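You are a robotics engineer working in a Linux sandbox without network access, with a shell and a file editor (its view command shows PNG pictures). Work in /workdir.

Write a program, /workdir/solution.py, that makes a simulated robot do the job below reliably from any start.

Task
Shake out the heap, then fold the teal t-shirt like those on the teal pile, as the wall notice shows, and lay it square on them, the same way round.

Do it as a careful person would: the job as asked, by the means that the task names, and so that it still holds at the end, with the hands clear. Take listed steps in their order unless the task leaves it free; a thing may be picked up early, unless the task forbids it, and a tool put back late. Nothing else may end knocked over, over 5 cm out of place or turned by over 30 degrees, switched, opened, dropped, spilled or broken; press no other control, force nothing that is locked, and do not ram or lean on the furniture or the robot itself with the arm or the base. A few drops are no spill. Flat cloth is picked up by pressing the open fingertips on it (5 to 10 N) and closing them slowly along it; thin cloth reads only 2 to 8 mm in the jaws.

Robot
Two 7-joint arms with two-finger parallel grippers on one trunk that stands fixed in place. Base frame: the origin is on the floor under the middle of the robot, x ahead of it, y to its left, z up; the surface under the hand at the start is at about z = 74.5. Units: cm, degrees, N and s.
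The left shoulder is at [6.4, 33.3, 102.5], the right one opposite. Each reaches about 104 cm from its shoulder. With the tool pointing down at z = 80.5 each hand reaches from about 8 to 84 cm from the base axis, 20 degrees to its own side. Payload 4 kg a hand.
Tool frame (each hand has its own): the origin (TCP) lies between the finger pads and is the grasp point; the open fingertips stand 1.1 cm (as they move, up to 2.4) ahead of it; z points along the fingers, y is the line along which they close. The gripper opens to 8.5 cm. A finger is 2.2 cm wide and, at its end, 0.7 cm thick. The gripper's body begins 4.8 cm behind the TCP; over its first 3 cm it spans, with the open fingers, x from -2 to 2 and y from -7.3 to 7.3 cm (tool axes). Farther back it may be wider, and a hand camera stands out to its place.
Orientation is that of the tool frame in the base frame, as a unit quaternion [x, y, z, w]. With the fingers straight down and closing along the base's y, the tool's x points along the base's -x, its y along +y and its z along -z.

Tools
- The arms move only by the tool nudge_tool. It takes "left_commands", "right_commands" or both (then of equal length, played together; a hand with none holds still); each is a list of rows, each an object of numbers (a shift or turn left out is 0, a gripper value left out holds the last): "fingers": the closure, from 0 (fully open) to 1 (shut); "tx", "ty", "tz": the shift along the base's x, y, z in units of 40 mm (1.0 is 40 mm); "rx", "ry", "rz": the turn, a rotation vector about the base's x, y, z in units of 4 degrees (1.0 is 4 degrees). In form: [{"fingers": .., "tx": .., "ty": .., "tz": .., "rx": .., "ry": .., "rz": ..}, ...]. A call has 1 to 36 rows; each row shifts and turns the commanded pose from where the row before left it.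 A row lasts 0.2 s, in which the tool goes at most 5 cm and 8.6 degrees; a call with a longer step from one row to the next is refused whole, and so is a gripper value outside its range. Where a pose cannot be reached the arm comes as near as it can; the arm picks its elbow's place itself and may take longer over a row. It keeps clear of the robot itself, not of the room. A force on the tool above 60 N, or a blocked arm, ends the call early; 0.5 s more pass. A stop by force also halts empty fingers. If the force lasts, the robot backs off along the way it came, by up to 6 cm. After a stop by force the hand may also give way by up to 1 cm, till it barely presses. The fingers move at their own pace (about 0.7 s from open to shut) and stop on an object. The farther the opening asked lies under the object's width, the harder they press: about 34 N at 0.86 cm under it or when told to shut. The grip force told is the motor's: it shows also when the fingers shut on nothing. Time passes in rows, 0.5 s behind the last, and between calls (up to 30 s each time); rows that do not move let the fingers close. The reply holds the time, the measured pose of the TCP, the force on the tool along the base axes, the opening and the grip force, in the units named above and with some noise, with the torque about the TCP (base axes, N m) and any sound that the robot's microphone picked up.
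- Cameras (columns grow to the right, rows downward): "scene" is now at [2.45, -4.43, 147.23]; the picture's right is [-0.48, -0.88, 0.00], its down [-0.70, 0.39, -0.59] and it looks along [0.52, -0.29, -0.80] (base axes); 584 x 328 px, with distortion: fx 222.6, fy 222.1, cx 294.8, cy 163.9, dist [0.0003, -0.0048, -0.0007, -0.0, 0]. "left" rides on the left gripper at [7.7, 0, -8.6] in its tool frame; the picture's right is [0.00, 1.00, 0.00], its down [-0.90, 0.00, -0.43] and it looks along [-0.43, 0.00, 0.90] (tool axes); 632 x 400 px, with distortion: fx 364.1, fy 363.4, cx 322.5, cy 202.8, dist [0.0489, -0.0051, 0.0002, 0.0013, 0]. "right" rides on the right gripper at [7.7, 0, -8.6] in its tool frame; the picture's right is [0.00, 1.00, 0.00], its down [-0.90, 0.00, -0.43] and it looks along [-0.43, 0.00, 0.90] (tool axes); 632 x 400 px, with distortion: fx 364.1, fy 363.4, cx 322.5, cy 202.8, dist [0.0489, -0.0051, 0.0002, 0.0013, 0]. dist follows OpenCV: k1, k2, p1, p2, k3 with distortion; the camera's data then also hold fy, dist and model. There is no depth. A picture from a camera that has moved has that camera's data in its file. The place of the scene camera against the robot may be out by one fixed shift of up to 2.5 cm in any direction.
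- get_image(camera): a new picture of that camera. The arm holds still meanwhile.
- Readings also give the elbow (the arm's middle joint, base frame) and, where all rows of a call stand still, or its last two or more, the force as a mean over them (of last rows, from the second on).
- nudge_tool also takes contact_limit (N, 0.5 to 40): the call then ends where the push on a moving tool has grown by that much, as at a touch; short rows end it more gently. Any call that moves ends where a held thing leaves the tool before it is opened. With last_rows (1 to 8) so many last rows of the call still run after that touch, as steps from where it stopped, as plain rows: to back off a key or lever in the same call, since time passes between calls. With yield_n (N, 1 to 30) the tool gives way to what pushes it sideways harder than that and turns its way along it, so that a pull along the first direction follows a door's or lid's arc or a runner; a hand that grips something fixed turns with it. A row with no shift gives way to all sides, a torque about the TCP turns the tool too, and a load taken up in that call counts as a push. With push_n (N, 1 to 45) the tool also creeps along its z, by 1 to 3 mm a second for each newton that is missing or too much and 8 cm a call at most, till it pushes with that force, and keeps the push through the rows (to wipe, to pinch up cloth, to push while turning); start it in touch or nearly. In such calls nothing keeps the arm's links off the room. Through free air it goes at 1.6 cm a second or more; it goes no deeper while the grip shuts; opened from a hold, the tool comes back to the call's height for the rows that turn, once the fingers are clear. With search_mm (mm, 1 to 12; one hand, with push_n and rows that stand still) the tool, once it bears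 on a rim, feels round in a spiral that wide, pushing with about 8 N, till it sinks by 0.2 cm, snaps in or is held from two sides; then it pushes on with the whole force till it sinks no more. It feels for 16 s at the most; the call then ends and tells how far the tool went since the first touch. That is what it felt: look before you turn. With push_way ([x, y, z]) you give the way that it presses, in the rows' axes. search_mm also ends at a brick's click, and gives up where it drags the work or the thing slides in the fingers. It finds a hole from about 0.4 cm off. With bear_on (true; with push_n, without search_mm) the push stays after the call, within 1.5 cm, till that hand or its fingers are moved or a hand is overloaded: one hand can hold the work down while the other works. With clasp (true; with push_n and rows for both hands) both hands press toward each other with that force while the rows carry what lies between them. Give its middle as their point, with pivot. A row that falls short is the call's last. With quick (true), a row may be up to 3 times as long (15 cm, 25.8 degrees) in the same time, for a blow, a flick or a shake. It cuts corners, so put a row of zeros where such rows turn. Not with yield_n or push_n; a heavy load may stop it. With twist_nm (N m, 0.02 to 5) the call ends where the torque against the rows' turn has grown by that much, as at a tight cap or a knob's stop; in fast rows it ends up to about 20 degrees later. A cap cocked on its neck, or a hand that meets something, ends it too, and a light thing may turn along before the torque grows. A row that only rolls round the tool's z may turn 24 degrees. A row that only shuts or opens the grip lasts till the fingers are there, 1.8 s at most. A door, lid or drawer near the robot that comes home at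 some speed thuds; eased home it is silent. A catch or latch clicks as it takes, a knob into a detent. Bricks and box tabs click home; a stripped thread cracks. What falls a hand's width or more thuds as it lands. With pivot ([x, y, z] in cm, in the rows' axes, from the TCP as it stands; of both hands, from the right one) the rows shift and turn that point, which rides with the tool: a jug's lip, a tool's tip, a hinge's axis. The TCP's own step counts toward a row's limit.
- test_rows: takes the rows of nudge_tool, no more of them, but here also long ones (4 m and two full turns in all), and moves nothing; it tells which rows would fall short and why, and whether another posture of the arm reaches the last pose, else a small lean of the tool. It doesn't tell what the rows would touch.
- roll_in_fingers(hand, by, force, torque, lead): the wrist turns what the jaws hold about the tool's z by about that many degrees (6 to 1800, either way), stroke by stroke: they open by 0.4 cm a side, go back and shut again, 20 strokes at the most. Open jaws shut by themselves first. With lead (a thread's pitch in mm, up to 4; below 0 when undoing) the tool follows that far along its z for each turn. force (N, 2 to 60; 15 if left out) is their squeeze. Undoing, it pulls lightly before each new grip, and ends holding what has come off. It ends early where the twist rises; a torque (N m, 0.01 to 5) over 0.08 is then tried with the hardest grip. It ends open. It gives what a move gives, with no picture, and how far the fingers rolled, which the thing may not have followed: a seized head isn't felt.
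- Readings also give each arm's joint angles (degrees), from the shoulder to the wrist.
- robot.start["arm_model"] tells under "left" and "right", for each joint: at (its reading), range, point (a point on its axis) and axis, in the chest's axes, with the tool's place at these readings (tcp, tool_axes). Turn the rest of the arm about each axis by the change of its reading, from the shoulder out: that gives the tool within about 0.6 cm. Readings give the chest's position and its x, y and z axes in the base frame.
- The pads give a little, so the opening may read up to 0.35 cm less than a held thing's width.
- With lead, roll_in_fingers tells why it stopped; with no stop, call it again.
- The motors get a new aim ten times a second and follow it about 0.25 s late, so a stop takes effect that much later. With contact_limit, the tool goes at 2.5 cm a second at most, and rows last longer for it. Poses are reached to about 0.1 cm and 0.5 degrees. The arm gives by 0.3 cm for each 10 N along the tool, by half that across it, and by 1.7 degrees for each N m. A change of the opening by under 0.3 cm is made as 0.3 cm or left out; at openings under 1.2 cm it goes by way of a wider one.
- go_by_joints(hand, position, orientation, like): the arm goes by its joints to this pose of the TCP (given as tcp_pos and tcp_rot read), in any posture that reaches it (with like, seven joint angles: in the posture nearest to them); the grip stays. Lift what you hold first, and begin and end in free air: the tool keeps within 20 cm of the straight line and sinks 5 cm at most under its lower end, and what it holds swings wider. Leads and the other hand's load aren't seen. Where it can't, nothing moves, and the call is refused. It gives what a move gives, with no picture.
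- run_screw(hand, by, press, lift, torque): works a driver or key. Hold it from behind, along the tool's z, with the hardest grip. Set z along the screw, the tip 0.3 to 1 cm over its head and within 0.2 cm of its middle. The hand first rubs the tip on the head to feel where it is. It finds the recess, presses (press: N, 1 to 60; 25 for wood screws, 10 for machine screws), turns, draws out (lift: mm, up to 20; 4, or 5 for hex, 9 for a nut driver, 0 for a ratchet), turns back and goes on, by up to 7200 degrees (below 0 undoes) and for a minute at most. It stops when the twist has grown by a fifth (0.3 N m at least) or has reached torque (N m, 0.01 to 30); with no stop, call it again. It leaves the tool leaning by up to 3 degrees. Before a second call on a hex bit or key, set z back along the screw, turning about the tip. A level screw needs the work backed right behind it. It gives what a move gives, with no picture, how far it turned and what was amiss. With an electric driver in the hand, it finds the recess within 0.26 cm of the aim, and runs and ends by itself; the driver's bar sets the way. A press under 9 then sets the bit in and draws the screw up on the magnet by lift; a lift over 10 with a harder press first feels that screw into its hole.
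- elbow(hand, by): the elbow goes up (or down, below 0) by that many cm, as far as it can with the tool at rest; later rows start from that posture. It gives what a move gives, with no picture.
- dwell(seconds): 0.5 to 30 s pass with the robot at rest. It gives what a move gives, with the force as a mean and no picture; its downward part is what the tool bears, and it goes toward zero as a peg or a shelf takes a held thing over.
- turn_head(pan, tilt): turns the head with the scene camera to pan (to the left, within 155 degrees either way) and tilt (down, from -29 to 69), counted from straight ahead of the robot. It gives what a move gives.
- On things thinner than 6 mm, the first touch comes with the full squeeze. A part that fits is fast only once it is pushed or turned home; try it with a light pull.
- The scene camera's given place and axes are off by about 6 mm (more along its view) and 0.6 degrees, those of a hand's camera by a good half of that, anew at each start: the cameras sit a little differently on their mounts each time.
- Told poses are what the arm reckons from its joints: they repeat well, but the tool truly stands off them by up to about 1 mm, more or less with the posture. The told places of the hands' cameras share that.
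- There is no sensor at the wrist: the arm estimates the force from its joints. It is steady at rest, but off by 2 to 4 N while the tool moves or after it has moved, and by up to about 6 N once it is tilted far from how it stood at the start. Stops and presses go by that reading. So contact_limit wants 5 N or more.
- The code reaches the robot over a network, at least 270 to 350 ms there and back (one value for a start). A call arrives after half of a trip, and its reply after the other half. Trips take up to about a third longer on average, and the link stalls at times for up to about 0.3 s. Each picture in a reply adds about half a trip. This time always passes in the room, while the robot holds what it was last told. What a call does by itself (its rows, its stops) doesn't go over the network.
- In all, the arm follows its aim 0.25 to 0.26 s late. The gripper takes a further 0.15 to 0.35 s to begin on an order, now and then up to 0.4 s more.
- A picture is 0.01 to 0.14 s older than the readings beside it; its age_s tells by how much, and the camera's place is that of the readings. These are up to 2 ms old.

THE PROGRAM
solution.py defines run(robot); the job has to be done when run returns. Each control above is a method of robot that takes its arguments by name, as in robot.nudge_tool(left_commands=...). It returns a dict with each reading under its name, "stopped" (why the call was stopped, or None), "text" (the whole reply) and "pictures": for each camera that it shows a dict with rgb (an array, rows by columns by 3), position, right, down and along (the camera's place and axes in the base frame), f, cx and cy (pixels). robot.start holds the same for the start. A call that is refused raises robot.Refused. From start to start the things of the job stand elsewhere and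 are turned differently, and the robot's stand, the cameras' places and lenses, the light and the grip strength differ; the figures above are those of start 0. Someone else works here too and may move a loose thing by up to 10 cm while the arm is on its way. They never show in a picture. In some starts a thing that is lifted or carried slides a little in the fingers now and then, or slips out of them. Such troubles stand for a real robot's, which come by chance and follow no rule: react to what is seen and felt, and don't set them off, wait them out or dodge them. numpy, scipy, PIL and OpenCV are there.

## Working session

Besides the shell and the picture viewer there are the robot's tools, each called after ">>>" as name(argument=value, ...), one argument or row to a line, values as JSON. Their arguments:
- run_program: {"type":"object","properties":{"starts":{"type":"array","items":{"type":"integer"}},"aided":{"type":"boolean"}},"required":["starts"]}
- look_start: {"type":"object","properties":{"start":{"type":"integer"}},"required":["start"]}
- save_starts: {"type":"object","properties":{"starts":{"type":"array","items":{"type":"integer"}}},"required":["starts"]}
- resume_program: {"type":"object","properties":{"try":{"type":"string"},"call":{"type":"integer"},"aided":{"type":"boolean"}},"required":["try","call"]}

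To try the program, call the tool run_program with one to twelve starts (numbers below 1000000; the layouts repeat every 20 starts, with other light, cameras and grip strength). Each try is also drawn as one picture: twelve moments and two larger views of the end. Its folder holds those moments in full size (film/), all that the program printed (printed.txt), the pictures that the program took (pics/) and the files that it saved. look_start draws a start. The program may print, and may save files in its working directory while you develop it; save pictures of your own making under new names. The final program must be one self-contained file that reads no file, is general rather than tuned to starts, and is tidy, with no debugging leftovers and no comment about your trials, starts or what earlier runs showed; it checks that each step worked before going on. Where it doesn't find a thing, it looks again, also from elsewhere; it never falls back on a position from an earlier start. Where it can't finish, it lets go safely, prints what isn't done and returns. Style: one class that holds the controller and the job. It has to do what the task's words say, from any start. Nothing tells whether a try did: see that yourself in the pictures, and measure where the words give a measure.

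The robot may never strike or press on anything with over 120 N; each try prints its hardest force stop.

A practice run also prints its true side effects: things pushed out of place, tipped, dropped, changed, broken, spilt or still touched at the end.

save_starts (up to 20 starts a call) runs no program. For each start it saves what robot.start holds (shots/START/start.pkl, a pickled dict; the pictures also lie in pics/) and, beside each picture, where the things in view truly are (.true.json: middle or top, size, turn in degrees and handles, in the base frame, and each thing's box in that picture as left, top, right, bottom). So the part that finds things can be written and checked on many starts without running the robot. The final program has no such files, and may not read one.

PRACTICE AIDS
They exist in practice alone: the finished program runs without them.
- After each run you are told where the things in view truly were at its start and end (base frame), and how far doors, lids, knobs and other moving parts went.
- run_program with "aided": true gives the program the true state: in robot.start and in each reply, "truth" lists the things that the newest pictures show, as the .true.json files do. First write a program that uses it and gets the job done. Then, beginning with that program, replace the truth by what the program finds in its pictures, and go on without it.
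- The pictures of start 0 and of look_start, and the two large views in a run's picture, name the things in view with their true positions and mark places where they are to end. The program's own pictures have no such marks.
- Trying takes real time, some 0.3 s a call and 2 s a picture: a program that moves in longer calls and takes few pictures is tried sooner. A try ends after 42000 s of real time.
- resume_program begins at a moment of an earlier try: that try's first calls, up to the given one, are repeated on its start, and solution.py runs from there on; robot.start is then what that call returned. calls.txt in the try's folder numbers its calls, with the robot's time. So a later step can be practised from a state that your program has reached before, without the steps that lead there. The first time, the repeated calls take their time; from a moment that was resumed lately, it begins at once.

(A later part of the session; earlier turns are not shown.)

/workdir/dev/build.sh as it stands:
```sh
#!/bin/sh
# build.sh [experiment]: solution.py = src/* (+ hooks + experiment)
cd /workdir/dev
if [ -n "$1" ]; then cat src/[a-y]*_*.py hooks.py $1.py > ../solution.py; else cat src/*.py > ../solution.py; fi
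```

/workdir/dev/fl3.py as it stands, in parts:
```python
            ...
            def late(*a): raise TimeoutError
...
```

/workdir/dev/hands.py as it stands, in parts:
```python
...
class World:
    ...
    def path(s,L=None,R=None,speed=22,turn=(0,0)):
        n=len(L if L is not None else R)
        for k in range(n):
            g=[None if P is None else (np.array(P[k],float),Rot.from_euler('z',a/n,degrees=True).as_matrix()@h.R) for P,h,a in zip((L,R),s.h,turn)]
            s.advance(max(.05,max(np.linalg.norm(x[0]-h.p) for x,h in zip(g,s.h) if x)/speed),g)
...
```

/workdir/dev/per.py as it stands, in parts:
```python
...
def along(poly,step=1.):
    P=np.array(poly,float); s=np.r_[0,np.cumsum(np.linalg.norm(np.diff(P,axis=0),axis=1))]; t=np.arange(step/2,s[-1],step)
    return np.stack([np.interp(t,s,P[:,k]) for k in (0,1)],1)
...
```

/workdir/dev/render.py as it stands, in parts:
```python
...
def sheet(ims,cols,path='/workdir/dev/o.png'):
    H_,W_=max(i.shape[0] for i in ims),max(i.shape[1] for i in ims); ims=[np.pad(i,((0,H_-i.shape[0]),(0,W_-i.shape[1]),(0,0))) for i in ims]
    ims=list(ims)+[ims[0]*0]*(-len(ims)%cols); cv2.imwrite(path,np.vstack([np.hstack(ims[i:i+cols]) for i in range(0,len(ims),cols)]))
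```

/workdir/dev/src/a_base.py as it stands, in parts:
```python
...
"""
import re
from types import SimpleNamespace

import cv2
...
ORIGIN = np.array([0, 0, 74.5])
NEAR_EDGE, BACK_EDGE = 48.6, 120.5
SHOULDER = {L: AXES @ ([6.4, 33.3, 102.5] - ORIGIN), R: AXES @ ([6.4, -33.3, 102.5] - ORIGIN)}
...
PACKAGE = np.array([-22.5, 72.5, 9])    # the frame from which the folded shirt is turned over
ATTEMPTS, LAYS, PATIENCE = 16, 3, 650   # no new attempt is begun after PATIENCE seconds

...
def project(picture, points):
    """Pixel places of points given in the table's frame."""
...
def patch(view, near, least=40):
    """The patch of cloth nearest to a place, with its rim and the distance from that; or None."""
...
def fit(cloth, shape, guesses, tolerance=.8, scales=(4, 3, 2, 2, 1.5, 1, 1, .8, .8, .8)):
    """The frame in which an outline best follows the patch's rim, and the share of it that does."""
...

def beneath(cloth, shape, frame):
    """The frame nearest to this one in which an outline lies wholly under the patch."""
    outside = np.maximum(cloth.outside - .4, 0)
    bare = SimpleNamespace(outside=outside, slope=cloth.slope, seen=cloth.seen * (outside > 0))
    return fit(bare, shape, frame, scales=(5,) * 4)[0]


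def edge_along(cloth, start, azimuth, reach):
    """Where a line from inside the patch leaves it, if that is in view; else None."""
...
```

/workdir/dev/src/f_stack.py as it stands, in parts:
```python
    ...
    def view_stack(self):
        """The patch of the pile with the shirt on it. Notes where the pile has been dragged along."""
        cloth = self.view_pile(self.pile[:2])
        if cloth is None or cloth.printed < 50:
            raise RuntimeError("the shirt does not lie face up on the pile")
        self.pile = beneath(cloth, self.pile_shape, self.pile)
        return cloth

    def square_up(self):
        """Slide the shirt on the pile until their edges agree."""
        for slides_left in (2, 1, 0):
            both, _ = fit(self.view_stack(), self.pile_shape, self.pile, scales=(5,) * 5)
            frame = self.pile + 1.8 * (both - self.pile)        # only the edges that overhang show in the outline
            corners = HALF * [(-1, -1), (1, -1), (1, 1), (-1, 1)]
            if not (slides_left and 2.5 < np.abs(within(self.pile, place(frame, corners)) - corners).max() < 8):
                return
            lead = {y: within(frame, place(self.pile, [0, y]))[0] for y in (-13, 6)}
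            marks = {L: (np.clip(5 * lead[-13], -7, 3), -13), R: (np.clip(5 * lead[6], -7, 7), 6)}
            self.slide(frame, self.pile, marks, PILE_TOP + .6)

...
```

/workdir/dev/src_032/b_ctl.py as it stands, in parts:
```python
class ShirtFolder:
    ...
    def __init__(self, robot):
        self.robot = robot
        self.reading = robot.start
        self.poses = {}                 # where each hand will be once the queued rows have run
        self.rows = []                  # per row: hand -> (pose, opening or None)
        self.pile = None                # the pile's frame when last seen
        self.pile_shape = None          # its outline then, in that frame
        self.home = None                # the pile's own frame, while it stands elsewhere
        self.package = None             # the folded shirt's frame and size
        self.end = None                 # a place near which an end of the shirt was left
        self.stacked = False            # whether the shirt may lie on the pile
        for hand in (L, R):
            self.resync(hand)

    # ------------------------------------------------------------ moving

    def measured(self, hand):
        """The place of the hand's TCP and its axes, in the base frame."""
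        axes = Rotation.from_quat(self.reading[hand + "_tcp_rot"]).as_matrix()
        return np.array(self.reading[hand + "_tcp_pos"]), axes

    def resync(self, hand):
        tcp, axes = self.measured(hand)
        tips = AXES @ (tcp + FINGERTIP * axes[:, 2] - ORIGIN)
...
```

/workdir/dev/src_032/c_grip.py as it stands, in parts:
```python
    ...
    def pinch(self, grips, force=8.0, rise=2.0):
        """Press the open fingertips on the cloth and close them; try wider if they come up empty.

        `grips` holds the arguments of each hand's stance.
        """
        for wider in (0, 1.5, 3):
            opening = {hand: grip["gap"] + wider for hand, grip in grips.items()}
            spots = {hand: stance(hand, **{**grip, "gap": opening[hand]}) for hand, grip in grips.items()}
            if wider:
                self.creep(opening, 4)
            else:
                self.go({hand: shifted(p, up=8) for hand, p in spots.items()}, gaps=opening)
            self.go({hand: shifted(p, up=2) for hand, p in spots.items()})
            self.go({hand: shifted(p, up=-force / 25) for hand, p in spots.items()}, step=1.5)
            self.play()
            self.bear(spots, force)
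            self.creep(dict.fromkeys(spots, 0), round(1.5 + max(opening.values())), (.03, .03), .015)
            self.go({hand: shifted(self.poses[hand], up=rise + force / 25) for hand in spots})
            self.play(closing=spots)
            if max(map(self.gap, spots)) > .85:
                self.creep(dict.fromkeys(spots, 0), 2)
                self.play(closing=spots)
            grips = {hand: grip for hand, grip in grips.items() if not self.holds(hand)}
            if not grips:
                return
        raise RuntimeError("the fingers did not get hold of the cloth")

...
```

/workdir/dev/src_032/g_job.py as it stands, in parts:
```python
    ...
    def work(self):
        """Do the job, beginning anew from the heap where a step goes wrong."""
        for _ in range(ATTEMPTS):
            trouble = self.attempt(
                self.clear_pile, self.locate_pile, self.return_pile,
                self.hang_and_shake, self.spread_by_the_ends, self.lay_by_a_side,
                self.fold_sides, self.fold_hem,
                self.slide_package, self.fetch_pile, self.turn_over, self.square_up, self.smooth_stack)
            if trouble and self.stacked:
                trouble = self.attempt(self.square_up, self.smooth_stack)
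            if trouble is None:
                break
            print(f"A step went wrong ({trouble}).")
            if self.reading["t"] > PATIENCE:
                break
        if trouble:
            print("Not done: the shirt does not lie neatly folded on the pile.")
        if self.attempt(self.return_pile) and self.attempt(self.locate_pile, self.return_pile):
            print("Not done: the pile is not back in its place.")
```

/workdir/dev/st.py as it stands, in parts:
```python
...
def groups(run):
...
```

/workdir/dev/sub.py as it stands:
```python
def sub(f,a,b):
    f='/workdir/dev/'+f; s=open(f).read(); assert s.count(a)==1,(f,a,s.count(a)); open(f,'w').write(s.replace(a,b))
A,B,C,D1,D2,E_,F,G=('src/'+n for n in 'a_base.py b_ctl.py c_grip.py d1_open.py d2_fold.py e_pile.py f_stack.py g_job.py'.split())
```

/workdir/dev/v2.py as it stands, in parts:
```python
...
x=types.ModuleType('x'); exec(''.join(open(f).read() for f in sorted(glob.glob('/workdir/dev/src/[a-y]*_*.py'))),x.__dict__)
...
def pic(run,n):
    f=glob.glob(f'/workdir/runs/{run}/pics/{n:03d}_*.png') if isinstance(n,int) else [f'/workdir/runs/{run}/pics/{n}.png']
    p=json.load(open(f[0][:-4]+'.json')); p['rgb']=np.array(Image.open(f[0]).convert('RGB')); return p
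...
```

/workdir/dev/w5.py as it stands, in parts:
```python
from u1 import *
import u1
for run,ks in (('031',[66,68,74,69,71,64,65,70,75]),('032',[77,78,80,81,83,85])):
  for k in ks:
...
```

```bash
cd /workdir/dev; sed -e "s/o=\[\]/o=[]; m=x.sample(cl.outside,x.place(fr,shape[0])); print('   out max %.2f n>.4 %d'%(m.max(),(m>.4).sum()), x.within(fr,x.place(fr,shape[0]))[np.argmax(m)]); ims.append(draw(x.top_view(pic(r,fs[i]),8.5,4.2),(-14,36,50,102),[x.place(fr,shape[0])],sc=2,label=str(k)))/" -e "s/^import u1/import u1; ims=[]/" -e "s/('031',\[66,68,74,69,71,64,65,70,75\]),//" -e "s/\[77,78,80,81,83,85\]))/[77,80,81]),)/" w5.py > w6.py; echo "sheet(ims,3)" >> w6.py; python3 w6.py; grep -n "def sheet" -A8 v2.py
```

```text
   out max 0.37 n>.4 0 [-3.9 16.2]
77 112 moved [0. 0. 0.] miss/over before 1.9 1.4  after 1.9 1.4
   out max 0.44 n>.4 3 [-13.  -15.4]
77 121 moved [0. 0. 0.] miss/over before 2.4 1.9  after 2.4 1.9
   out max 0.37 n>.4 0 [-4.4 16.1]
80 111 moved [0. 0. 0.] miss/over before 2.3 2.7  after 2.3 2.7
   out max 0.37 n>.4 0 [-4.4 16.1]
80 120 moved [0. 0. 0.] miss/over before 2.4 2.8  after 2.4 2.8
   out max 0.35 n>.4 0 [13.9 10.5]
81 113 moved [0. 0. 0.] miss/over before 2.2 1.3  after 2.2 1.3
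   out max 0.29 n>.4 0 [ 9.8 15.7]
81 122 moved [0. 0. 0.] miss/over before 2.3 1.3  after 2.3 1.3
22:def sheet(ims,cols,out='/workdir/dev/o.png'):
23-    h=max(i.shape[0] for i in ims); w=max(i.shape[1] for i in ims); S=np.zeros((h*-(-len(ims)//cols),w*cols,3),np.uint8)
24-    for k,i in enumerate(ims): S[k//cols*h:k//cols*h+i.shape[0],k%cols*w:k%cols*w+i.shape[1]]=i
25-    Image.fromarray(S).save(out)
```

View /workdir/dev/o.png

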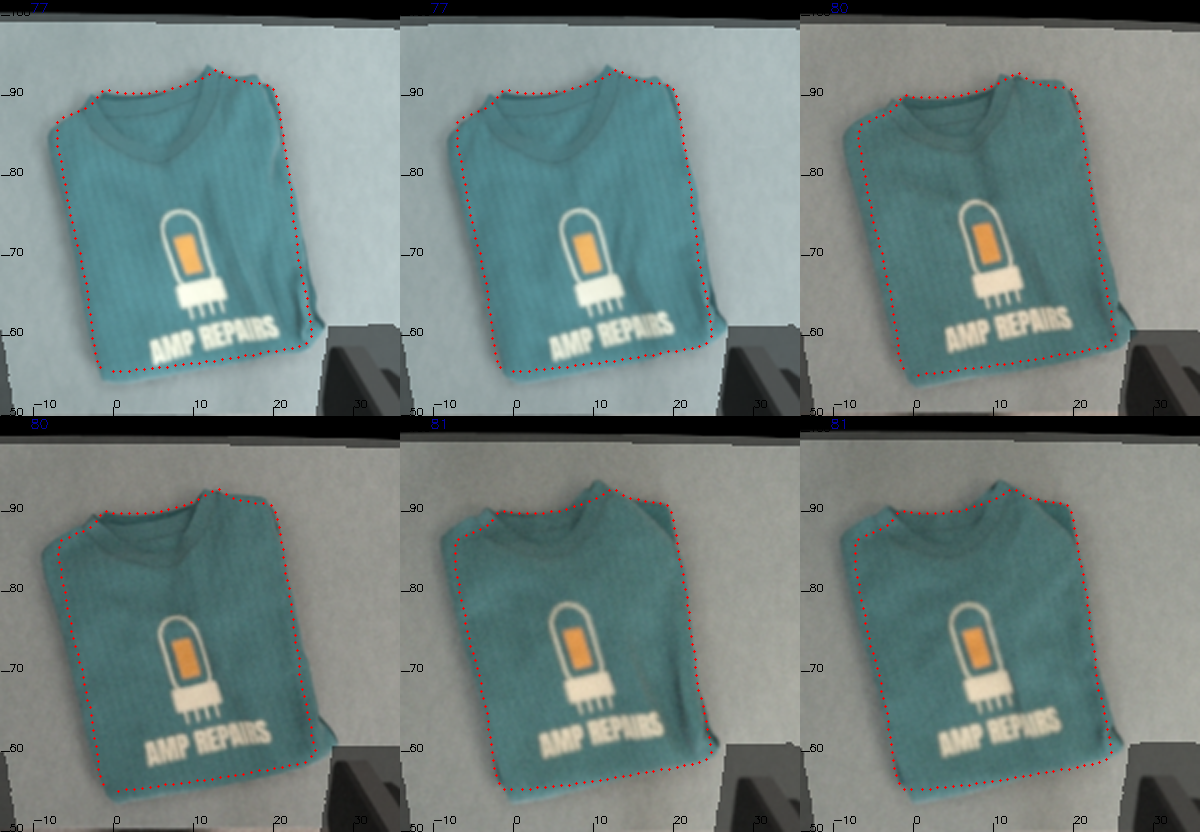

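```bash
cd /workdir/dev; python3 - <<'E'
from u1 import *
ims=[]
for k,ns in ((80,(None,111,120)),(77,(None,112,121))):
    r=f'032_start{k}'; fs=sorted(os.path.basename(f)[:-4] for f in glob.glob(f'/workdir/runs/{r}/pics/*_right.png'))
    i=[j for j,n in enumerate(fs) if int(n[:3])==ns[1]][0]
    print(k,fs[i-2:i+12])
    for n in (fs[i-2],fs[i],fs[i+2],fs[i+3]):
        p=pic(r,n); c=x.project(p,np.array([[22,64,3.]]))[:,0].astype(int)
        a=np.pad(p['rgb'],((100,100),(100,100),(0,0)))[c[1]+100-70:c[1]+100+70,c[0]+100-70:c[0]+100+70]
        a=(255*(a/255)**.7).astype(np.uint8)
        ims.append(cv2.resize(a,None,fx=2.5,fy=2.5,interpolation=cv2.INTER_CUBIC))
sheet(ims,4)
E
cat /workdir/runs/032_start80/printed.txt | tail -20
```

```text
80 ['103_right', '105_right', '111_right', '120_right', '121_right', '123_right', '125_right', '129_right', '131_right', '133_right', '135_right', '139_right', '146_right', '149_right']
77 ['102_right', '105_right', '112_right', '121_right', '122_right', '124_right', '127_right', '130_right', '132_right', '134_right', '137_right', '140_right', '142_right', '144_right']
```

View /workdir/dev/o.png

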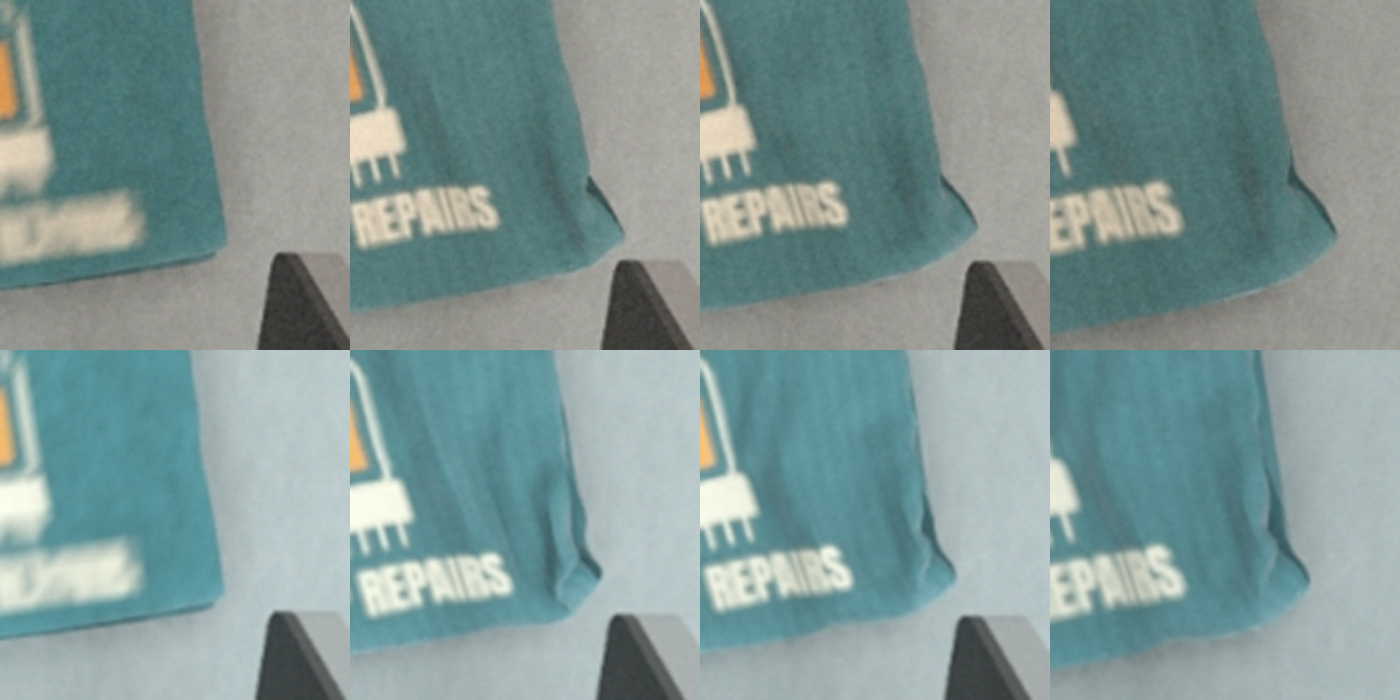

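```bash
cd /workdir/runs; for d in 032_start*; do echo $d $(grep -E '^[0-9]' $d/calls.txt | tail -1 | awk '{print $1,$2}') $(stat -c %y $d/calls.txt | cut -c12-19) $(stat -c %y $d/pics/$(ls $d/pics | head -1) | cut -c12-19) $(stat -c %y $d/pics/$(ls $d/pics | tail -1) | cut -c12-19); done; cat /workdir/dev/batch.t0; cat /workdir/dev/tm.py | head -30; ls 032_start77; head -5 032_start77/calls.txt
```

```text
032_start67 118 339.2 00:00:00 00:00:00 00:00:00
032_start73 122 337.0 00:00:00 00:00:00 00:00:00
032_start76 226 580.9 00:00:00 00:00:00 00:00:00
032_start77 126 347.8 00:00:00 00:00:00 00:00:00
032_start78 121 366.7 00:00:00 00:00:00 00:00:00
032_start79 111 316.0 00:00:00 00:00:00 00:00:00
032_start80 152 423.8 00:00:00 00:00:00 00:00:00
032_start81 118 340.9 00:00:00 00:00:00 00:00:00
032_start82 115 323.9 00:00:00 00:00:00 00:00:00
032_start83 120 332.3 00:00:00 00:00:00 00:00:00
032_start84 121 335.1 00:00:00 00:00:00 00:00:00
032_start85 110 324.5 00:00:00 00:00:00 00:00:00
1798524950.36189from hands import *; from render import *; import time,sys,pickle,os
H=dict(hem=(22.4,0),pit=(22.6,40),cuff=(26.2,37.3),tip=(35.4,48),sh=(20.5,60.6),neck=(7.8,67)); K=sys.argv[1]
w=World(**dict(zip(('Lb','mu_c','mu_t'),{'r':(1.1,1.,.45),'s':(1.4,.9,.4)}[K])),H=H); c=w.c; c.set_pile(150,78,0); ims=[]
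def snap(el=90,sz=(36,30),s=3.5,tag=''):
    m=(c.X.min(0)+c.X.max(0))/2; im=np.ascontiguousarray(view(c,box=(m[0]-sz[0],m[0]+sz[0],m[1]-sz[1],m[1]+sz[1]),s=s,el=el)); cv2.putText(im,f'{tag} {c.X[:,2].max():.1f}',(3,12),0,.4,(0,0,255),1); ims.append(im)
def restore(X):
    for h in w.h: h.drop(); h.aim=h.gap=5
    c.x[:,:c.n]=X.T; c.v[:]=0; c.stamp+=5; c.still=0; w.advance(.1)
def moved(X,F0,F1):
    return Rot.from_euler('z',F1[2]-F0[2],degrees=True).apply(X-[*F0[:2],0])+[*F1[:2],0]
def grip(k,pts,r=1.5):
    h=w.h[k]; h.drop(); pts=np.atleast_2d(pts); j=np.nonzero((np.linalg.norm(c.X[:,None,:2]-pts,axis=2)<r).any(1))[0]
    h.R=np.eye(3); h.p=np.r_[pts.mean(0),c.X[j,2].mean()]; h.ids=j; h.loc=h.local()[j]; c.w[j]=0; h.state='held'; h.aim=h.gap=0; return h.p.copy()
def move(paths,rots=None,speed=20):
    """paths: hand -> points; rots: hand -> rotation vectors (deg) from the grip's frame"""
    for i in range(len(next(iter(paths.values())))):
        g=[(np.array(paths[k][i],float),Rot.from_rotvec(np.radians(rots[k][i])).as_matrix() if rots else w.h[k].R) if k in paths else None for k in (0,1)]
        w.advance(max(.12,max(np.linalg.norm(x[0]-h.p) for x,h in zip(g,w.h) if x)/speed),g)
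def over(p,d,shape,z1):
    d=np.array(d,float); return [np.r_[p[:2]+d*f,p[2]+(z1-p[2])*f+z] for f,z in shape]
def fold(pts,ds,hs,z1,ax,ang=150,r=1.5):
    sh=((.1,.4),(.25,.8),(.4,1),(.6,1),(.75,.8),(.88,.5),(1,0)); P={k:over(grip(k,pts[k],r),ds[k],[(f,z*hs[k]) for f,z in sh],z1) for k in (0,1)}
    move(P,{k:[np.array(ax)*ang*f for f,z in sh] for k in (0,1)}); w.release()
calls.txt
end.json
film
film.png
log.txt
pics
printed.txt
solution.py
1 1.2 s turn_head
2 7.3 s nudge_tool
3 7.8 s get_image
4 10.0 s go_by_joints
5 12.2 s go_by_joints
```

```bash
cd /workdir/dev; cat dry2.py | head -120; cat x31.py | head -30; cat hooks.py | head -60
```

```text
"""dry2.py START [end.json]: kinematic run of solution.py with drawn pictures"""
import sys,os,json,importlib.util
sys.path.insert(0,'/workdir/dev'); os.environ['DRY']='1'; os.environ['START']=sys.argv[1]
from mock import *
import cv2
sp=importlib.util.spec_from_file_location('sol','/workdir/solution.py'); x=importlib.util.module_from_spec(sp); sp.loader.exec_module(x)
class M(Mock):
    things={}
    def nudge_tool(s,**k):
        r=Mock.nudge_tool(s,**k); r['text']+=f"clear {s.clear} j6 {np.round(s.j6)} dq {s.dq:.0f}"*bool(s.clear[0]<14 or s.j6[0]<9 or s.dq>22 or s.j6[1]>112); return r
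    def rep(s):
        r=Mock.rep(s)
        for h in s.arm:
            c,Rm,_,_=s.arm[h].fk(s.q[h]); z=c[2]-74.5+(2.4-x.fingertip_retreat(s.gap[h]))*Rm[2,2]-1.1*abs(Rm[2,0])-(s.gap[h]/2+.7)*abs(Rm[2,1]); r[h+'_ft_force']=np.array([0,0,max(0,-24*z)])
        return r
    def elbow(s,hand,by):
        c,Rm,_,_=s.arm[hand].fk(s.q[hand]); s.q[hand]=s.arm[hand].ik(c,Rm,s.q[hand],n=150,up=.5)[0]; s.t+=2; return s.rep()
    def get_image(s,camera):
        p=dict(s.start['pictures'][camera]); s.t+=.4
        if camera!='scene':
            c,Rm,_,_=s.arm[camera].fk(s.q[camera]); p.update(position=c+Rm@[7.7,0,-8.6],right=Rm@[0,1,0],down=Rm@[-.903,0,-.43],along=Rm@[-.43,0,.903])
        im=np.full(p['rgb'].shape,(150,160,158),np.uint8)
        for nm,(poly,z) in s.things.items():
            P=x.outline(np.r_[poly,poly[:1]])[0]; cv2.fillPoly(im,[(np.stack(x.project(p,np.c_[P,0*P[:,0]+z]),1).clip(-3e3,3e3)*8).astype(np.int32)],(200,190,120) if nm=='ink' else (40,110,115),shift=3)
        p['rgb']=im; return {'pictures':{camera:p}}
m=M(int(sys.argv[1]))
if len(sys.argv)>2:
    st=json.load(open(sys.argv[2]))
    for h in ('left','right'): m.q[h]=np.array(st[h+'_joint angles'],float); m.gap[h]=st[h+'_finger_gap']
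    m.start={**m.start,**m.rep(),'pictures':m.start['pictures']}
def slab(F,w=28.6,h=37.2): return x.place(F,np.array([(-1,-1),(1,-1),(1,1),(-1,1)])*[w/2,h/2])
half=np.array([x.HEM,x.PIT,x.CUFF,x.TIP,x.SLEEVE_TOP,x.SHOULDER_END,x.NECK]); SHIRT=np.r_[half,[(0,64.5)],half[::-1]*[-1,1]]
def after(name,f):
    if hasattr(x.ShirtFolder,name):
        o=getattr(x.ShirtFolder,name)
        def w(c,*a,**k): r=o(c,*a,**k); f(c,*a); return r
        w.__name__=name; setattr(x.ShirtFolder,name,w)
m.things['pile']=slab(eval(os.environ.get('PILE','(65.7,76.2,-4)'))),3.3
fp0=x.ShirtFolder.find_pile
def find_pile(self,near):
    f=sys._getframe(1)
    if f.f_code.co_name=='push_pile': m.things.update(pile=(slab(f.f_locals['goal']+eval(os.environ.get('ERR','0'))),3.3)); [m.things.pop(n,0) for n in ('shirt','ink') if self.stacked]
    return fp0(self,near)
x.ShirtFolder.find_pile=find_pile
if os.path.exists('/workdir/dev/script.py'): exec(open('/workdir/dev/script.py').read())
os.makedirs('/tmp/dry',exist_ok=True); os.chdir('/tmp/dry'); x.run(m)
def job(c):
    if DRY: globals()['relief']=lambda P,f,r=relief:(lambda pl,H:(pl,2+1.6*np.exp(-((pl-(6,-4))**2).sum(-1)/9)))(*r(P,f))
    c.work()
def run(robot): dev(robot,job)


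# ---- dev hooks
import json, os, sys, time
np.set_printoptions(precision=1, suppress=True, linewidth=190)
DRY = bool(os.environ.get('DRY'))
def start_no():
    try: return int(os.getcwd().split('start')[-1])
    except Exception: return int(os.environ.get('START', 0))
def tt(p): return (np.asarray(p, float) - ORIGIN) @ AXES.T
class Spy:
    def __init__(s, r):
        s.r = r; s.start = r.start; s.Refused = r.Refused; s.t0 = time.time(); s.out = sys.stdout if DRY else open('log.txt', 'w'); s.n = 0; s.last = r.start; s.slabs = None; s.shirt = None; s.prev = ''; s.limit = None
        s.log('begin', time.strftime('%H:%M:%S'))
    def log(s, *a): s.out.write(' '.join(map(str, a)) + '\n'); s.out.flush()
    def who(s):
        f = sys._getframe(2); o = []
        while f:
            if f.f_code.co_name not in ('play', 'view', 'run', 'dev', '<module>', 'f', 'work') and 'self' in f.f_locals and isinstance(f.f_locals['self'], ShirtFolder): o.append(f.f_code.co_name)
            f = f.f_back
        return '<'.join(o[:2])
    def nudge_tool(s, **k):
        if s.limit and time.time() > s.limit: raise KeyboardInterrupt
        r = s.last = s.r.nudge_tool(**k); s.n += 1; o = f"#{s.n}[{r['t']:.1f}|{time.time()-s.t0:.0f}] {s.who()}({len(k.get('left_commands') or k.get('right_commands'))})"
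        for h in (L, R):
            if h + '_commands' in k:
                p = tt(np.array(r[h+'_tcp_pos']) + 2.4 * Rotation.from_quat(r[h+'_tcp_rot']).as_matrix()[:, 2])
                o += f" {h[0].upper()}{p} F{(AXES@r[h+'_ft_force']).round().astype(int)} g{r[h+'_finger_gap']:.2f}" + (f" q{','.join(str(round(x)) for x in r[h+'_joint angles'])}" if DRY or r['stopped'] or len(k.get(h+'_commands')) > 9 else '')
        for l in r['text'].split('\n'):
            if l and not l.startswith(('t:', 'left_', 'right_', 'chest', 'head pan', 'stops so far', 'taken')) and 'allow a turn' not in l: o += '\n   ! ' + l[:200]
        s.log(o); return r
    def get_image(s, camera):
        r = s.r.get_image(camera=camera); s.n += 1; tr = r.get('truth'); o = ''; sl = []
        for t in (tr['things'] if isinstance(tr, dict) else tr or []):
            if 'own_corners' in t: s.shirt = t; o += f" shirt {tt(t['own_corners']).round(1).tolist()} neck {tt(t['neck'])} open {t['lies_open']} top {t['top_z']-74.5:.1f}"
            elif 'folded' in t['name']: sl.append(np.r_[tt(t['centre']), t['yaw'] + 135])
        if sl: s.slabs = sorted(sl, key=lambda x: -x[2]); o += ' pile ' + ' '.join(str(x[[0, 1, 3]]) for x in s.slabs)
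        s.log(f'#{s.n} pic {camera}' + (o if o != s.prev else '')); s.prev = o; return r
    def turn_head(s, **k): s.n += 1; s.last = s.r.turn_head(**k); return s.last
    def elbow(s, **k):
        s.n += 1; s.last = r = s.r.elbow(**k); s.log(f"#{s.n}[{r['t']:.1f}] elbow {k} q{np.round(r[k['hand']+'_joint angles'])} {r['stopped']}"); return r
    def go_by_joints(s, **k):
        s.n += 1; s.last = r = s.r.go_by_joints(**k); s.log(f"#{s.n}[{r['t']:.1f}] joints {k['hand']} like{np.round(k['like'])} q{np.round(r[k['hand']+'_joint angles'])} {r['stopped']}"); return r
    def dwell(s, **k): s.n += 1; s.last = s.r.dwell(**k); return s.last
def dev(robot, f, minutes=None):
    spy = Spy(robot); c = ShirtFolder(spy); c.log = spy.log; g = globals(); g['print'] = spy.log
    if minutes: spy.limit = time.time() + 60 * minutes
    for name in ('fit', 'box', 'fold_line'):
        def wrap(fn=g[name], name=name):
            def w(*a, **k):
                r = fn(*a, **k); spy.log('  ', name, sys._getframe(1).f_code.co_name, r[0], np.round(r[1], 2).tolist()); return r
            return w
        g[name] = wrap()
    try: f(c)
    except RuntimeError as e: spy.log('ERROR', e)
    except KeyboardInterrupt: spy.log('LATE')
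    finally: json.dump({k: np.asarray(v).tolist() for k, v in spy.last.items() if 'joint angles' in k or 'gap' in k}, open('end.json', 'w'))
```

```bash
cd /workdir/runs; for k in 77 78 80 76 85 67 79; do echo "== $k"; grep -oE '^#[0-9]+\[[0-9.]+\|[0-9]+\] [a-z_<]+' 032_start$k/log.txt | python3 -c "
import sys,re
last=None;out=[];nx=0
rows=[re.match(r'#(\d+)\[([\d.]+)\|(\d+)\] (.*)',l).groups() for l in sys.stdin]
for n,t,r,w in rows:
    if float(t)>=nx: out.append(f'{float(t):.0f}|{r} {w.split(chr(60))[-1][:12]}'); nx=float(t)+24
out.append(f'END {rows[-1][1]}|{rows[-1][2]}')
print('; '.join(out))"; done
```

```text
== 77
7|19 view_pile; 33|577 attempt; 63|2346 lay_by_a_sid; 87|3510 find_side; 112|3977 fold_sides; 139|4539 take_side; 171|5410 find_package; 196|5649 move_pile; 221|5735 turn_over; 253|6836 smooth_stack; 278|7908 smooth_stack; 302|8126 smooth_stack; 330|8371 view_pile; END 347.4|8574
== 78
7|19 view_pile; 34|604 attempt; 63|2293 lay_by_a_sid; 90|3390 find_side; 114|3926 fold_sides; 143|4497 find_strip; 171|5138 find_package; 195|5420 move_pile; 222|5519 view_pile; 247|5597 move_pile; 273|6403 view_pile; 301|7040 smooth_stack; 327|8057 smooth_stack; 353|8285 move_pile; END 364.1|8508
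== 80
8|18 view_pile; 32|616 attempt; 61|2277 lay_by_a_sid; 90|3468 find_side; 115|4031 fold_sides; 146|4614 find_strip; 170|5262 find_package; 196|5545 move_pile; 223|5642 turn_over; 252|6608 smooth_stack; 277|7734 smooth_stack; 301|7907 attempt; 330|8806 smooth_stack; 354|9175 lay_aside; 381|9769 move_pile; 405|9854 find_heap; END 423.8|10108
== 76
7|19 view_pile; 33|670 attempt; 59|2274 lay_by_a_sid; 87|3700 lay_by_a_sid; 118|4452 find_heap; 149|5432 attempt; 174|6727 attempt; 200|6986 hang_and_sha; 229|8477 lay_by_a_sid; 255|8976 find_heap; 283|9064 view_pile; 308|9160 view_pile; 333|9244 view_pile; 359|9333 find_heap; 384|9415 find_heap; 410|9501 find_heap; 435|9588 find_heap; 459|9680 find_heap; 487|9777 find_heap; 514|9859 find_heap; 542|9953 find_heap; 569|10046 view_pile; END 580.5|10089
== 85
8|21 view_pile; 36|949 attempt; 64|2610 lay_by_a_sid; 91|3524 find_side; 120|4323 find_side; 145|4702 find_strip; 173|5525 find_package; 198|5755 move_pile; 223|5842 view_pile; 258|6881 smooth_stack; 284|7964 smooth_stack; 312|8189 move_pile; END 323.9|8390
== 67
8|20 view_pile; 35|814 attempt; 59|2315 lay_by_a_sid; 85|3423 find_side; 111|4031 fold_sides; 136|4296 view_pile; 164|4883 attempt; 191|6065 lay_by_a_sid; 217|6990 find_side; 243|7957 find_side; 270|8454 fold_sides; 296|8821 take_side; 323|9707 find_side; END 339.2|10118
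== 79
8|18 view_pile; 33|639 attempt; 63|2370 lay_by_a_sid; 88|3508 lay_aside; 117|3920 find_heap; 142|4690 attempt; 170|6155 lay_by_a_sid; 195|6953 find_side; 219|7913 find_side; 248|8551 fold_sides; 276|9019 lay_to_the_r; 303|9564 take_side; END 316.0|10140
```

```bash
cd /workdir/dev; cp -r src src_033; cat > e18.py <<'E'
from sub import *
sub(A,'''def beneath(cloth, shape, frame):
    """The frame nearest to this one in which an outline lies wholly under the patch."""
    outside = np.maximum(cloth.outside - .4, 0)
    bare = SimpleNamespace(outside=outside, slope=cloth.slope, seen=cloth.seen * (outside > 0))
    return fit(bare, shape, frame, scales=(5,) * 4)[0]


''','')
sub(F,'''        """The patch of the pile with the shirt on it. Notes where the pile has been dragged along."""''','''        """The patch of the pile with the shirt on it."""''')
sub(F,'''        self.pile = beneath(cloth, self.pile_shape, self.pile)
''','')
sub(F,'slides_left and 2.5 <','slides_left and 2.1 <')
sub(A,'import re\n','import re\nimport time\n')
sub(A,'ATTEMPTS, LAYS, PATIENCE = 16, 3, 650   # no new attempt is begun after PATIENCE seconds',
      'ATTEMPTS, LAYS = 16, 3                  # how often the job is begun, and the shirt laid out in each attempt\nPATIENCE = 10600                        # the seconds on the clock after which nothing more is picked up')
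sub(B,'''        self.stacked = False            # whether the shirt may lie on the pile
''','''        self.stacked = False            # whether the shirt may lie on the pile
        self.begun = time.time()
''')
sub(B,'''    # ------------------------------------------------------------ moving
''','''    def late(self):
        return time.time() - self.begun > PATIENCE

    # ------------------------------------------------------------ moving
''')
sub(C,'''        for wider in (0, 1.5, 3):
''','''        if self.late():
            raise RuntimeError("time is up")
        for wider in (0, 1.5, 3):
''')
sub(G,'if trouble and self.stacked:','if trouble and self.stacked and not self.late():')
sub(G,'if self.reading["t"] > PATIENCE:','if self.late():')
E
python3 e18.py; cat script.py; ./build.sh x31; (time DRY=1 python3 dry2.py 6 > /tmp/d6.txt 2>&1); grep -vE '^ +(fit|box|fold_line)' /tmp/d6.txt | cut -c1-150 | awk 'NR%6==0 || /!|wrong|Not|Error|ERROR|Trace/' | tail -60
```

```text
src=open('/workdir/solution.py').read()
def put(P,z=.5): m.things['shirt']=(np.array(P,float),z)
A=int(sys.argv[1]) in (0,3,5,6,8,9,11,12,15,18,19)
blob=np.array([(-11,73)])+13*x.unit(np.arange(0,360,30)); tip=np.array((.3,63) if A else (-24,85.)); d=x.unit(x.bearing(tip-(-11,73))+90)
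hull=cv2.convexHull(blob.astype(np.float32))[:,0]
if len(sys.argv)<=2:
    put(hull,1); m.things['lobe']=(np.array([(-11,73)+4*d,tip+(tip-(-11,73))*.2+3*d,tip+(tip-(-11,73))*.2-3*d,(-11,73)-4*d]),1)
else: put(slab((-9.3,69,-6),30.5,35.2),1.)
def f(c): m.things.pop('lobe',None); put([(-36,62),(-20,56),(20,60),(28,64),(20,68),(-20,74)],1)
after('hang_and_shake',f)
def f(c):
    corner,tip=c.poses[x.L][:2],c.poses[x.R][:2]; turn=x.bearing(tip-corner)-x.bearing(np.add(x.TIP,x.HEM))
    F=np.r_[corner-x.place([0,0,turn],[2.5-x.HEM[0],3]),turn]; print('diag',F); put(x.place(F,SHIRT))
after('spread_by_the_ends',f)
after('lay_to_the_right',lambda c,*a:put(x.place([-3,51.5,-6],SHIRT)))
after('fold_left_side',lambda c,*a:put(x.place(x.LAID-[0,float(os.environ.get('DV',3)),0],np.c_[np.maximum(SHIRT[:,0],-12.5),SHIRT[:,1]])))
after('fold_right_side',lambda c,*a:put(x.place(x.LAID-[0,float(os.environ.get('DV',3)),0],np.c_[np.clip(SHIRT[:,0],-12.5,14.5),SHIRT[:,1]])))
after('fold_hem',lambda c:put(slab((-16.5,65.5,-1),28.4,37.3),1.))
view0=x.ShirtFolder.view
def view1(c,hand,*a):
    if sys._getframe(1).f_code.co_name=='fold_hem': put(np.maximum(m.things['shirt'][0]-(.5,31.5),(-99,47)),.8)
    return view0(c,hand,*a)
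x.ShirtFolder.view=view1
after('slide_package',lambda c:put(slab(x.PACKAGE,28.4,37.3),1.))
def f(c,*a):
    F=c.pile+eval(os.environ.get('OFF','(2,-1.5,4)')); m.things['shirt']=(slab(F,28.4,36),5); m.things['ink']=(slab(F,10,11),5)
after('turn_over',f)
def f(c,start,goal,*a):
    if c.stacked: m.things['shirt']=(slab(goal,28.4,36),5); m.things['ink']=(slab(goal,10,11),5)
after('slide',f)
def f(c,*a):
    if c.stacked: m.things.pop('shirt',0); m.things.pop('ink',0)
after('smooth_stack',f)
pin0=x.ShirtFolder.lay_aside
def la(c):
    if not c.stacked: m.things.pop('ink',0)
    return pin0(c)
la.__name__='lay_aside'; x.ShirtFolder.lay_aside=la
FAIL=os.environ.get('FAIL')
if FAIL:
    name,nth,*who=FAIL.split(':'); cnt=[0]; nt=M.nudge_tool
    def bad(s,**k):
        f=sys._getframe(); names=[]
        while f: names.append(f.f_code.co_name); f=f.f_back
        hit=False
        if name in names: cnt[0]+=1; hit=cnt[0]==int(nth)
        if hit and who: k={a:(b[:int(who[1])] if a.endswith('commands') else b) for a,b in k.items()}
        r=nt(s,**k)
        if hit:
            r['stopped']='test'; r['text']='stopped in row 3: test'
            if who: s.gap[who[0]]=0.; r[who[0]+'_finger_gap']=0.
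        return r
    M.nudge_tool=bad
    def heap(c,*a):
        if c.stacked: return
        m.things['shirt']=(hull+(-14,0),1); m.things['lobe']=(np.array([(-25,73)+4*d,tip+(tip-(-11,73))*.2+3*d-(14,0),tip+(tip-(-11,73))*.2-3*d-(14,0),(-25,73)-4*d]),1)
    after('let_go',heap)

if os.environ.get('NOSLEEVE'):
    once=[1]
    def f(c):
        if once: once.pop(); put([(-36,50),(0,50),(30,58),(10,75),(-20,70)],1)
    after('spread_by_the_ends',f)
    def f(c,*a):
        if c.end is not None: put([(-45,60),(-30,56),(0,52),(24,60),(10,78),(-20,74),(-44,65)],1)
    after('let_go',f)
#5[16.8|1] look<find_heap(15) R[-10.  69.  51.] F[0 0 0] g8.50 q-26,22,-49,47,36,103,-51
#11[26.9|1] bear<pinch(1) R[ 1.4 63.6 -0.9] F[ 0  0 10] g6.00 q-31,41,-18,115,25,28,26
   ! clear (34.1, 1.9, 1.3, 2) j6 [21. 33.] dq 27
#16 pic left
#21 pic right
#27[87.0|4] look<find_side(29) L[-28.  38.  16.] F[0 0 0] g4.50 q48,30,7,90,-7,45,12 R[-16.1  56.4  51. ] F[0 0 0] g8.50 q-2,15,-34,52,30,105,-65
#33[95.8] joints left like[39. 30. -8. 90.  8. 45. 12.] q[39. 31. -7. 90.  3. 44.  3.] None
#39 pic right
#45[130.3|7] pinch<take_side(7) L[ 8.5 53.   1.7] F[0 0 0] g0.40 q72,72,-3,31,5,59,-8 R[ 20.9 100.3   1.5] F[0 0 0] g0.40 q-55,67,-27,47,28,60,-12
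#51 pic right
#57 pic right
#63 pic right
#69 pic right
#75[207.5|12] look<turn_over(7) R[-22.5  66.5  51. ] F[0 0 0] g8.50 q3,32,-34,27,43,109,-56
#81 pic right
#87[244.5|14] pat<smooth_stack(30) R[-1.5 81.3  4. ] F[0 0 0] g5.00 q-32,50,-14,75,13,56,-20
#93 pic right
#99[278.9|16] look<view_pile(9) R[ 8.3 70.5 51. ] F[0 0 0] g8.50 q-58,6,-36,63,10,91,-20
#105 pic right
#111[296.4|17] survey_stack<smooth_stack(4) R[18.3 67.5 41. ] F[0 0 0] g8.50 q-56,-5,-8,91,-4,72,2
#117[307.8|17] push_pile<move_pile(16) R[19.3 78.9 -0.4] F[0 0 0] g8.50 q-32,52,-4,89,36,52,-130
#123[324.9|18] look<view_pile(15) R[65.7 69.7 51. ] F[0 0 0] g8.50 q-110,34,-42,27,20,96,41
real	0m19.961s
user	0m18.885s
sys	0m0.597s
```

```bash
cd /workdir/dev; show(){ echo "== $1"; grep -E '!|wrong|Not done|Error|ERROR|Trace|File' $1 | cut -c1-170 | head -14; tail -1 $1 | cut -c1-100; }
(DRY=1 python3 dry2.py 7 > /tmp/d7.txt 2>&1; DRY=1 FAIL=spread_by_the_ends:4:right:3 timeout 60 python3 dry2.py 8 > /tmp/d8.txt 2>&1) &
(NOSLEEVE=1 DRY=1 timeout 60 python3 dry2.py 10 > /tmp/d10.txt 2>&1; DRY=1 FAIL=turn_over:5 timeout 60 python3 dry2.py 9 > /tmp/d9.txt 2>&1); wait
for k in 6 7 8 9 10; do show /tmp/d$k.txt; done
```

```text
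== /tmp/d6.txt
   ! clear (34.1, 1.9, 1.3, 2) j6 [21. 33.] dq 27
   fit find_pile [65.7 75.4 -3.7] 0.98
== /tmp/d7.txt
   ! clear (33.9, 1.9, 1.3, 2) j6 [20. 33.] dq 27
   fit find_pile [65.7 75.4 -3.7] 0.98
== /tmp/d8.txt
   ! clear (34.1, 1.9, 1.3, 2) j6 [20. 33.] dq 27
   fit find_pile [65.7 75.4 -3.7] 0.98
== /tmp/d9.txt
   ! clear (34.1, 1.9, 1.3, 2) j6 [20. 33.] dq 27
   fit find_pile [65.7 75.4 -3.7] 0.98
== /tmp/d10.txt
   ! clear (33.9, 1.9, 1.3, 2) j6 [20. 33.] dq 27
A step went wrong (lay by a side: no sleeve lies free beside the end that is held).
   ! clear (33.9, 1.9, 1.3, 2) j6 [19. 32.] dq 27
   fit find_pile [65.7 75.4 -3.7] 0.98
```

```bash
cd /workdir/dev; grep -B1 'dq 27' /tmp/d6.txt | cut -c1-160; show(){ echo "== $1"; grep -E '!|wrong|Not done|Error|ERROR|Trace|File' $1 | cut -c1-170 | head -14; tail -1 $1 | cut -c1-100; }
sed -i 's/^os.makedirs/x.PATIENCE=float(os.environ.get("PAT",x.PATIENCE))\nos.makedirs/' dry2.py
(DRY=1 FAIL=lay_to_the_right:1:right:3 timeout 70 python3 dry2.py 8 > /tmp/d8.txt 2>&1;  PAT=2.5 DRY=1 python3 dry2.py 7 > /tmp/d7.txt 2>&1) &
(DRY=1 FAIL=turn_over:4 timeout 70 python3 dry2.py 9 > /tmp/d9.txt 2>&1; PAT=12 DRY=1 python3 dry2.py 10 > /tmp/d10.txt 2>&1); wait
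for k in 7 8 9 10; do show /tmp/d$k.txt; done
```

```text
#14[38.0|2] hang_and_shake<attempt(12) R[-50.  67.  84.] F[0 0 0] g0.40 q11,30,-27,28,45,33,-24
   ! clear (34.1, 1.9, 1.3, 2) j6 [21. 33.] dq 27
== /tmp/d7.txt
   ! clear (33.9, 1.9, 1.3, 2) j6 [20. 33.] dq 27
A step went wrong (lay by a side: time is up).
Not done: the shirt does not lie neatly folded on the pile.
Not done: the shirt does not lie neatly folded on the pile.
== /tmp/d8.txt
   ! clear (34.1, 1.9, 1.3, 2) j6 [20. 33.] dq 27
   ! stopped in row 3: test
A step went wrong (lay by a side: the cloth slipped out of the right hand).
   ! clear (34.3, 1.9, 1.3, 3) j6 [24. 36.] dq 27
   fit find_pile [65.7 75.4 -3.7] 0.98
== /tmp/d9.txt
   ! clear (34.1, 1.9, 1.3, 2) j6 [20. 33.] dq 27
   fit find_pile [65.7 75.4 -3.7] 0.98
== /tmp/d10.txt
   ! clear (33.9, 1.9, 1.3, 2) j6 [20. 33.] dq 27
   fit find_pile [65.7 75.4 -3.7] 0.98
```

```bash
cd /workdir/dev; sed -i 's/^PATIENCE = 10600/PATIENCE = 10400/' src/a_base.py; ./build.sh; cd /workdir; awk 'length>120{print FILENAME": "FNR": "length}' solution.py; python3 - <<'E'
import ast,re
s=open('/workdir/solution.py').read(); t=ast.parse(s)
names=[n.name for n in ast.walk(t) if isinstance(n,(ast.FunctionDef,ast.ClassDef))]+[x.id for n in t.body if isinstance(n,ast.Assign) for g in n.targets for x in ast.walk(g) if isinstance(x,ast.Name)]
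print('unused',[n for n in names if len(re.findall(r'\b'+n+r'\b',s))<2])
import builtins
stores={n.id for n in ast.walk(t) if isinstance(n,ast.Name) and isinstance(n.ctx,ast.Store)}|set(names)|{a.arg for n in ast.walk(t) if isinstance(n,ast.arguments) for a in n.args+n.kwonlyargs+[x for x in (n.vararg,n.kwarg) if x]}|{(a.asname or a.name) for n in ast.walk(t) if isinstance(n,(ast.Import,ast.ImportFrom)) for a in n.names}|{n.name for n in ast.walk(t) if isinstance(n,ast.ExceptHandler)}
print('undefined',{n.id for n in ast.walk(t) if isinstance(n,ast.Name)}-stores-set(dir(builtins)))
for f in ast.walk(t):
    if isinstance(f,ast.FunctionDef):
        st={n.id for n in ast.walk(f) if isinstance(n,ast.Name) and isinstance(n.ctx,ast.Store)}|{a.arg for a in f.args.args}; ld={n.id for n in ast.walk(f) if isinstance(n,ast.Name) and isinstance(n.ctx,ast.Load)}
        if st-ld-{'_','self'}: print(f.name,st-ld)
print(len(s.splitlines()), 'open(' in s, 'truth' in s)
E
grep -n "PATIENCE" solution.py; tail -5 solution.py; cd dev; DRY=1 timeout 60 python3 dry2.py 11 2>&1 | tail -5; cp -r src src_034; cp /workdir/solution.py /workdir/dev/solution_034.py
```

```text
unused ['__init__', 'BACK_EDGE']
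undefined set()
1115 False False
44:PATIENCE = 10400                        # the seconds on the clock after which nothing more is picked up
398:        return time.time() - self.begun > PATIENCE
            print("Not done: the pile is not back in its place.")


def run(robot):
    ShirtFolder(robot).work()
```

```bash
cd /workdir/dev; grep -ln BACK_EDGE *.py | grep -v solution_ | head; sed -i 's/^NEAR_EDGE, BACK_EDGE = 48.6, 120.5/NEAR_EDGE = 48.6                        # where the table begins/' src/a_base.py; ./build.sh; DRY=1 timeout 60 python3 dry2.py 12; echo rc $?; rm -r src_034; cp -r src src_034; cp /workdir/solution.py solution_034.py; sed -n 1,48p /workdir/solution.py
```

```text
rc 124
"""Shake out the teal t-shirt, fold it as the wall notice shows and lay it on the pile.

Places are given in the table's frame: u runs to the right along the table, v away from the
robot and z up from its top, in cm. A *frame* is (u, v, turn) of a thing lying on the table.
A *pose* of a hand is (u, v, z) of its shut fingertips, their lean from straight down toward
u and v, and the heading of the hand's camera, in degrees.

Only the right hand reaches the pile, and it takes two hands to lay the folded shirt down flat.
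So the pile is slid to where both reach, and slid back with the shirt on it.
"""
import re
import time
from types import SimpleNamespace

import cv2
import numpy as np
from scipy import ndimage
from scipy.spatial.transform import Rotation
from scipy.stats import siegelslopes

L, R = "left", "right"
AXES = np.array([[-1, -1, 0], [1, -1, 0], [0, 0, 2 ** .5]]) / 2 ** .5   # u, v, z in the base frame
ORIGIN = np.array([0, 0, 74.5])
NEAR_EDGE = 48.6                        # where the table begins
SHOULDER = {L: AXES @ ([6.4, 33.3, 102.5] - ORIGIN), R: AXES @ ([6.4, -33.3, 102.5] - ORIGIN)}
UPPER_ARM, FOREARM, HAND, FINGERTIP = 42.08, 31.44, 33.35, 2.4
ELBOW_ROLL = {L: -8, R: -18}            # the third joint's angle in the posture that the arms keep
OPEN, EMPTY = 8.5, 0.1                  # openings: widest, and less than any cloth reads

PARKED = np.array([-28, 38, 16, 1, 15, 85])      # the left hand's pose when it is not needed

# One half of the flat shirt, from the middle of its hem, and the size of a folded one.
HEM, PIT, CUFF, TIP = (25, 0), (25.3, 40), (30, 38.8), (37, 50.5)
SLEEVE_TOP, SHOULDER_END, NECK, NAPE = (30, 56.3), (20.5, 61.2), (7.4, 65.8), (2.5, 64.1)
WIDTH, LENGTH, PILE_TOP = 28.6, 36.5, 3.9
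HALF = np.array([WIDTH, LENGTH]) / 2
STRIP = np.array([24.8, 28.2])          # the widths at hem and shoulders with the sides in
LEFT_PART = np.array([11.8, 12.5])      # how much of that lies left of the shirt's middle; turning over evens it out

OPENED = np.array([-3, 53, -6])         # the frame in which the shirt is laid out to be looked over
LAID = np.array([-16, 53, -1])          # the frame in which it is laid out for folding
PACKAGE = np.array([-22.5, 72.5, 9])    # the frame from which the folded shirt is turned over
ATTEMPTS, LAYS = 16, 3                  # how often the job is begun, and the shirt laid out in each attempt
PATIENCE = 10400                        # the seconds on the clock after which nothing more is picked up

# The map that pictures are drawn onto.
PIXELS = 4.0
MAP_U, MAP_V = np.meshgrid(np.arange(-66, 104, 1 / PIXELS), np.arange(36, 121, 1 / PIXELS))
```

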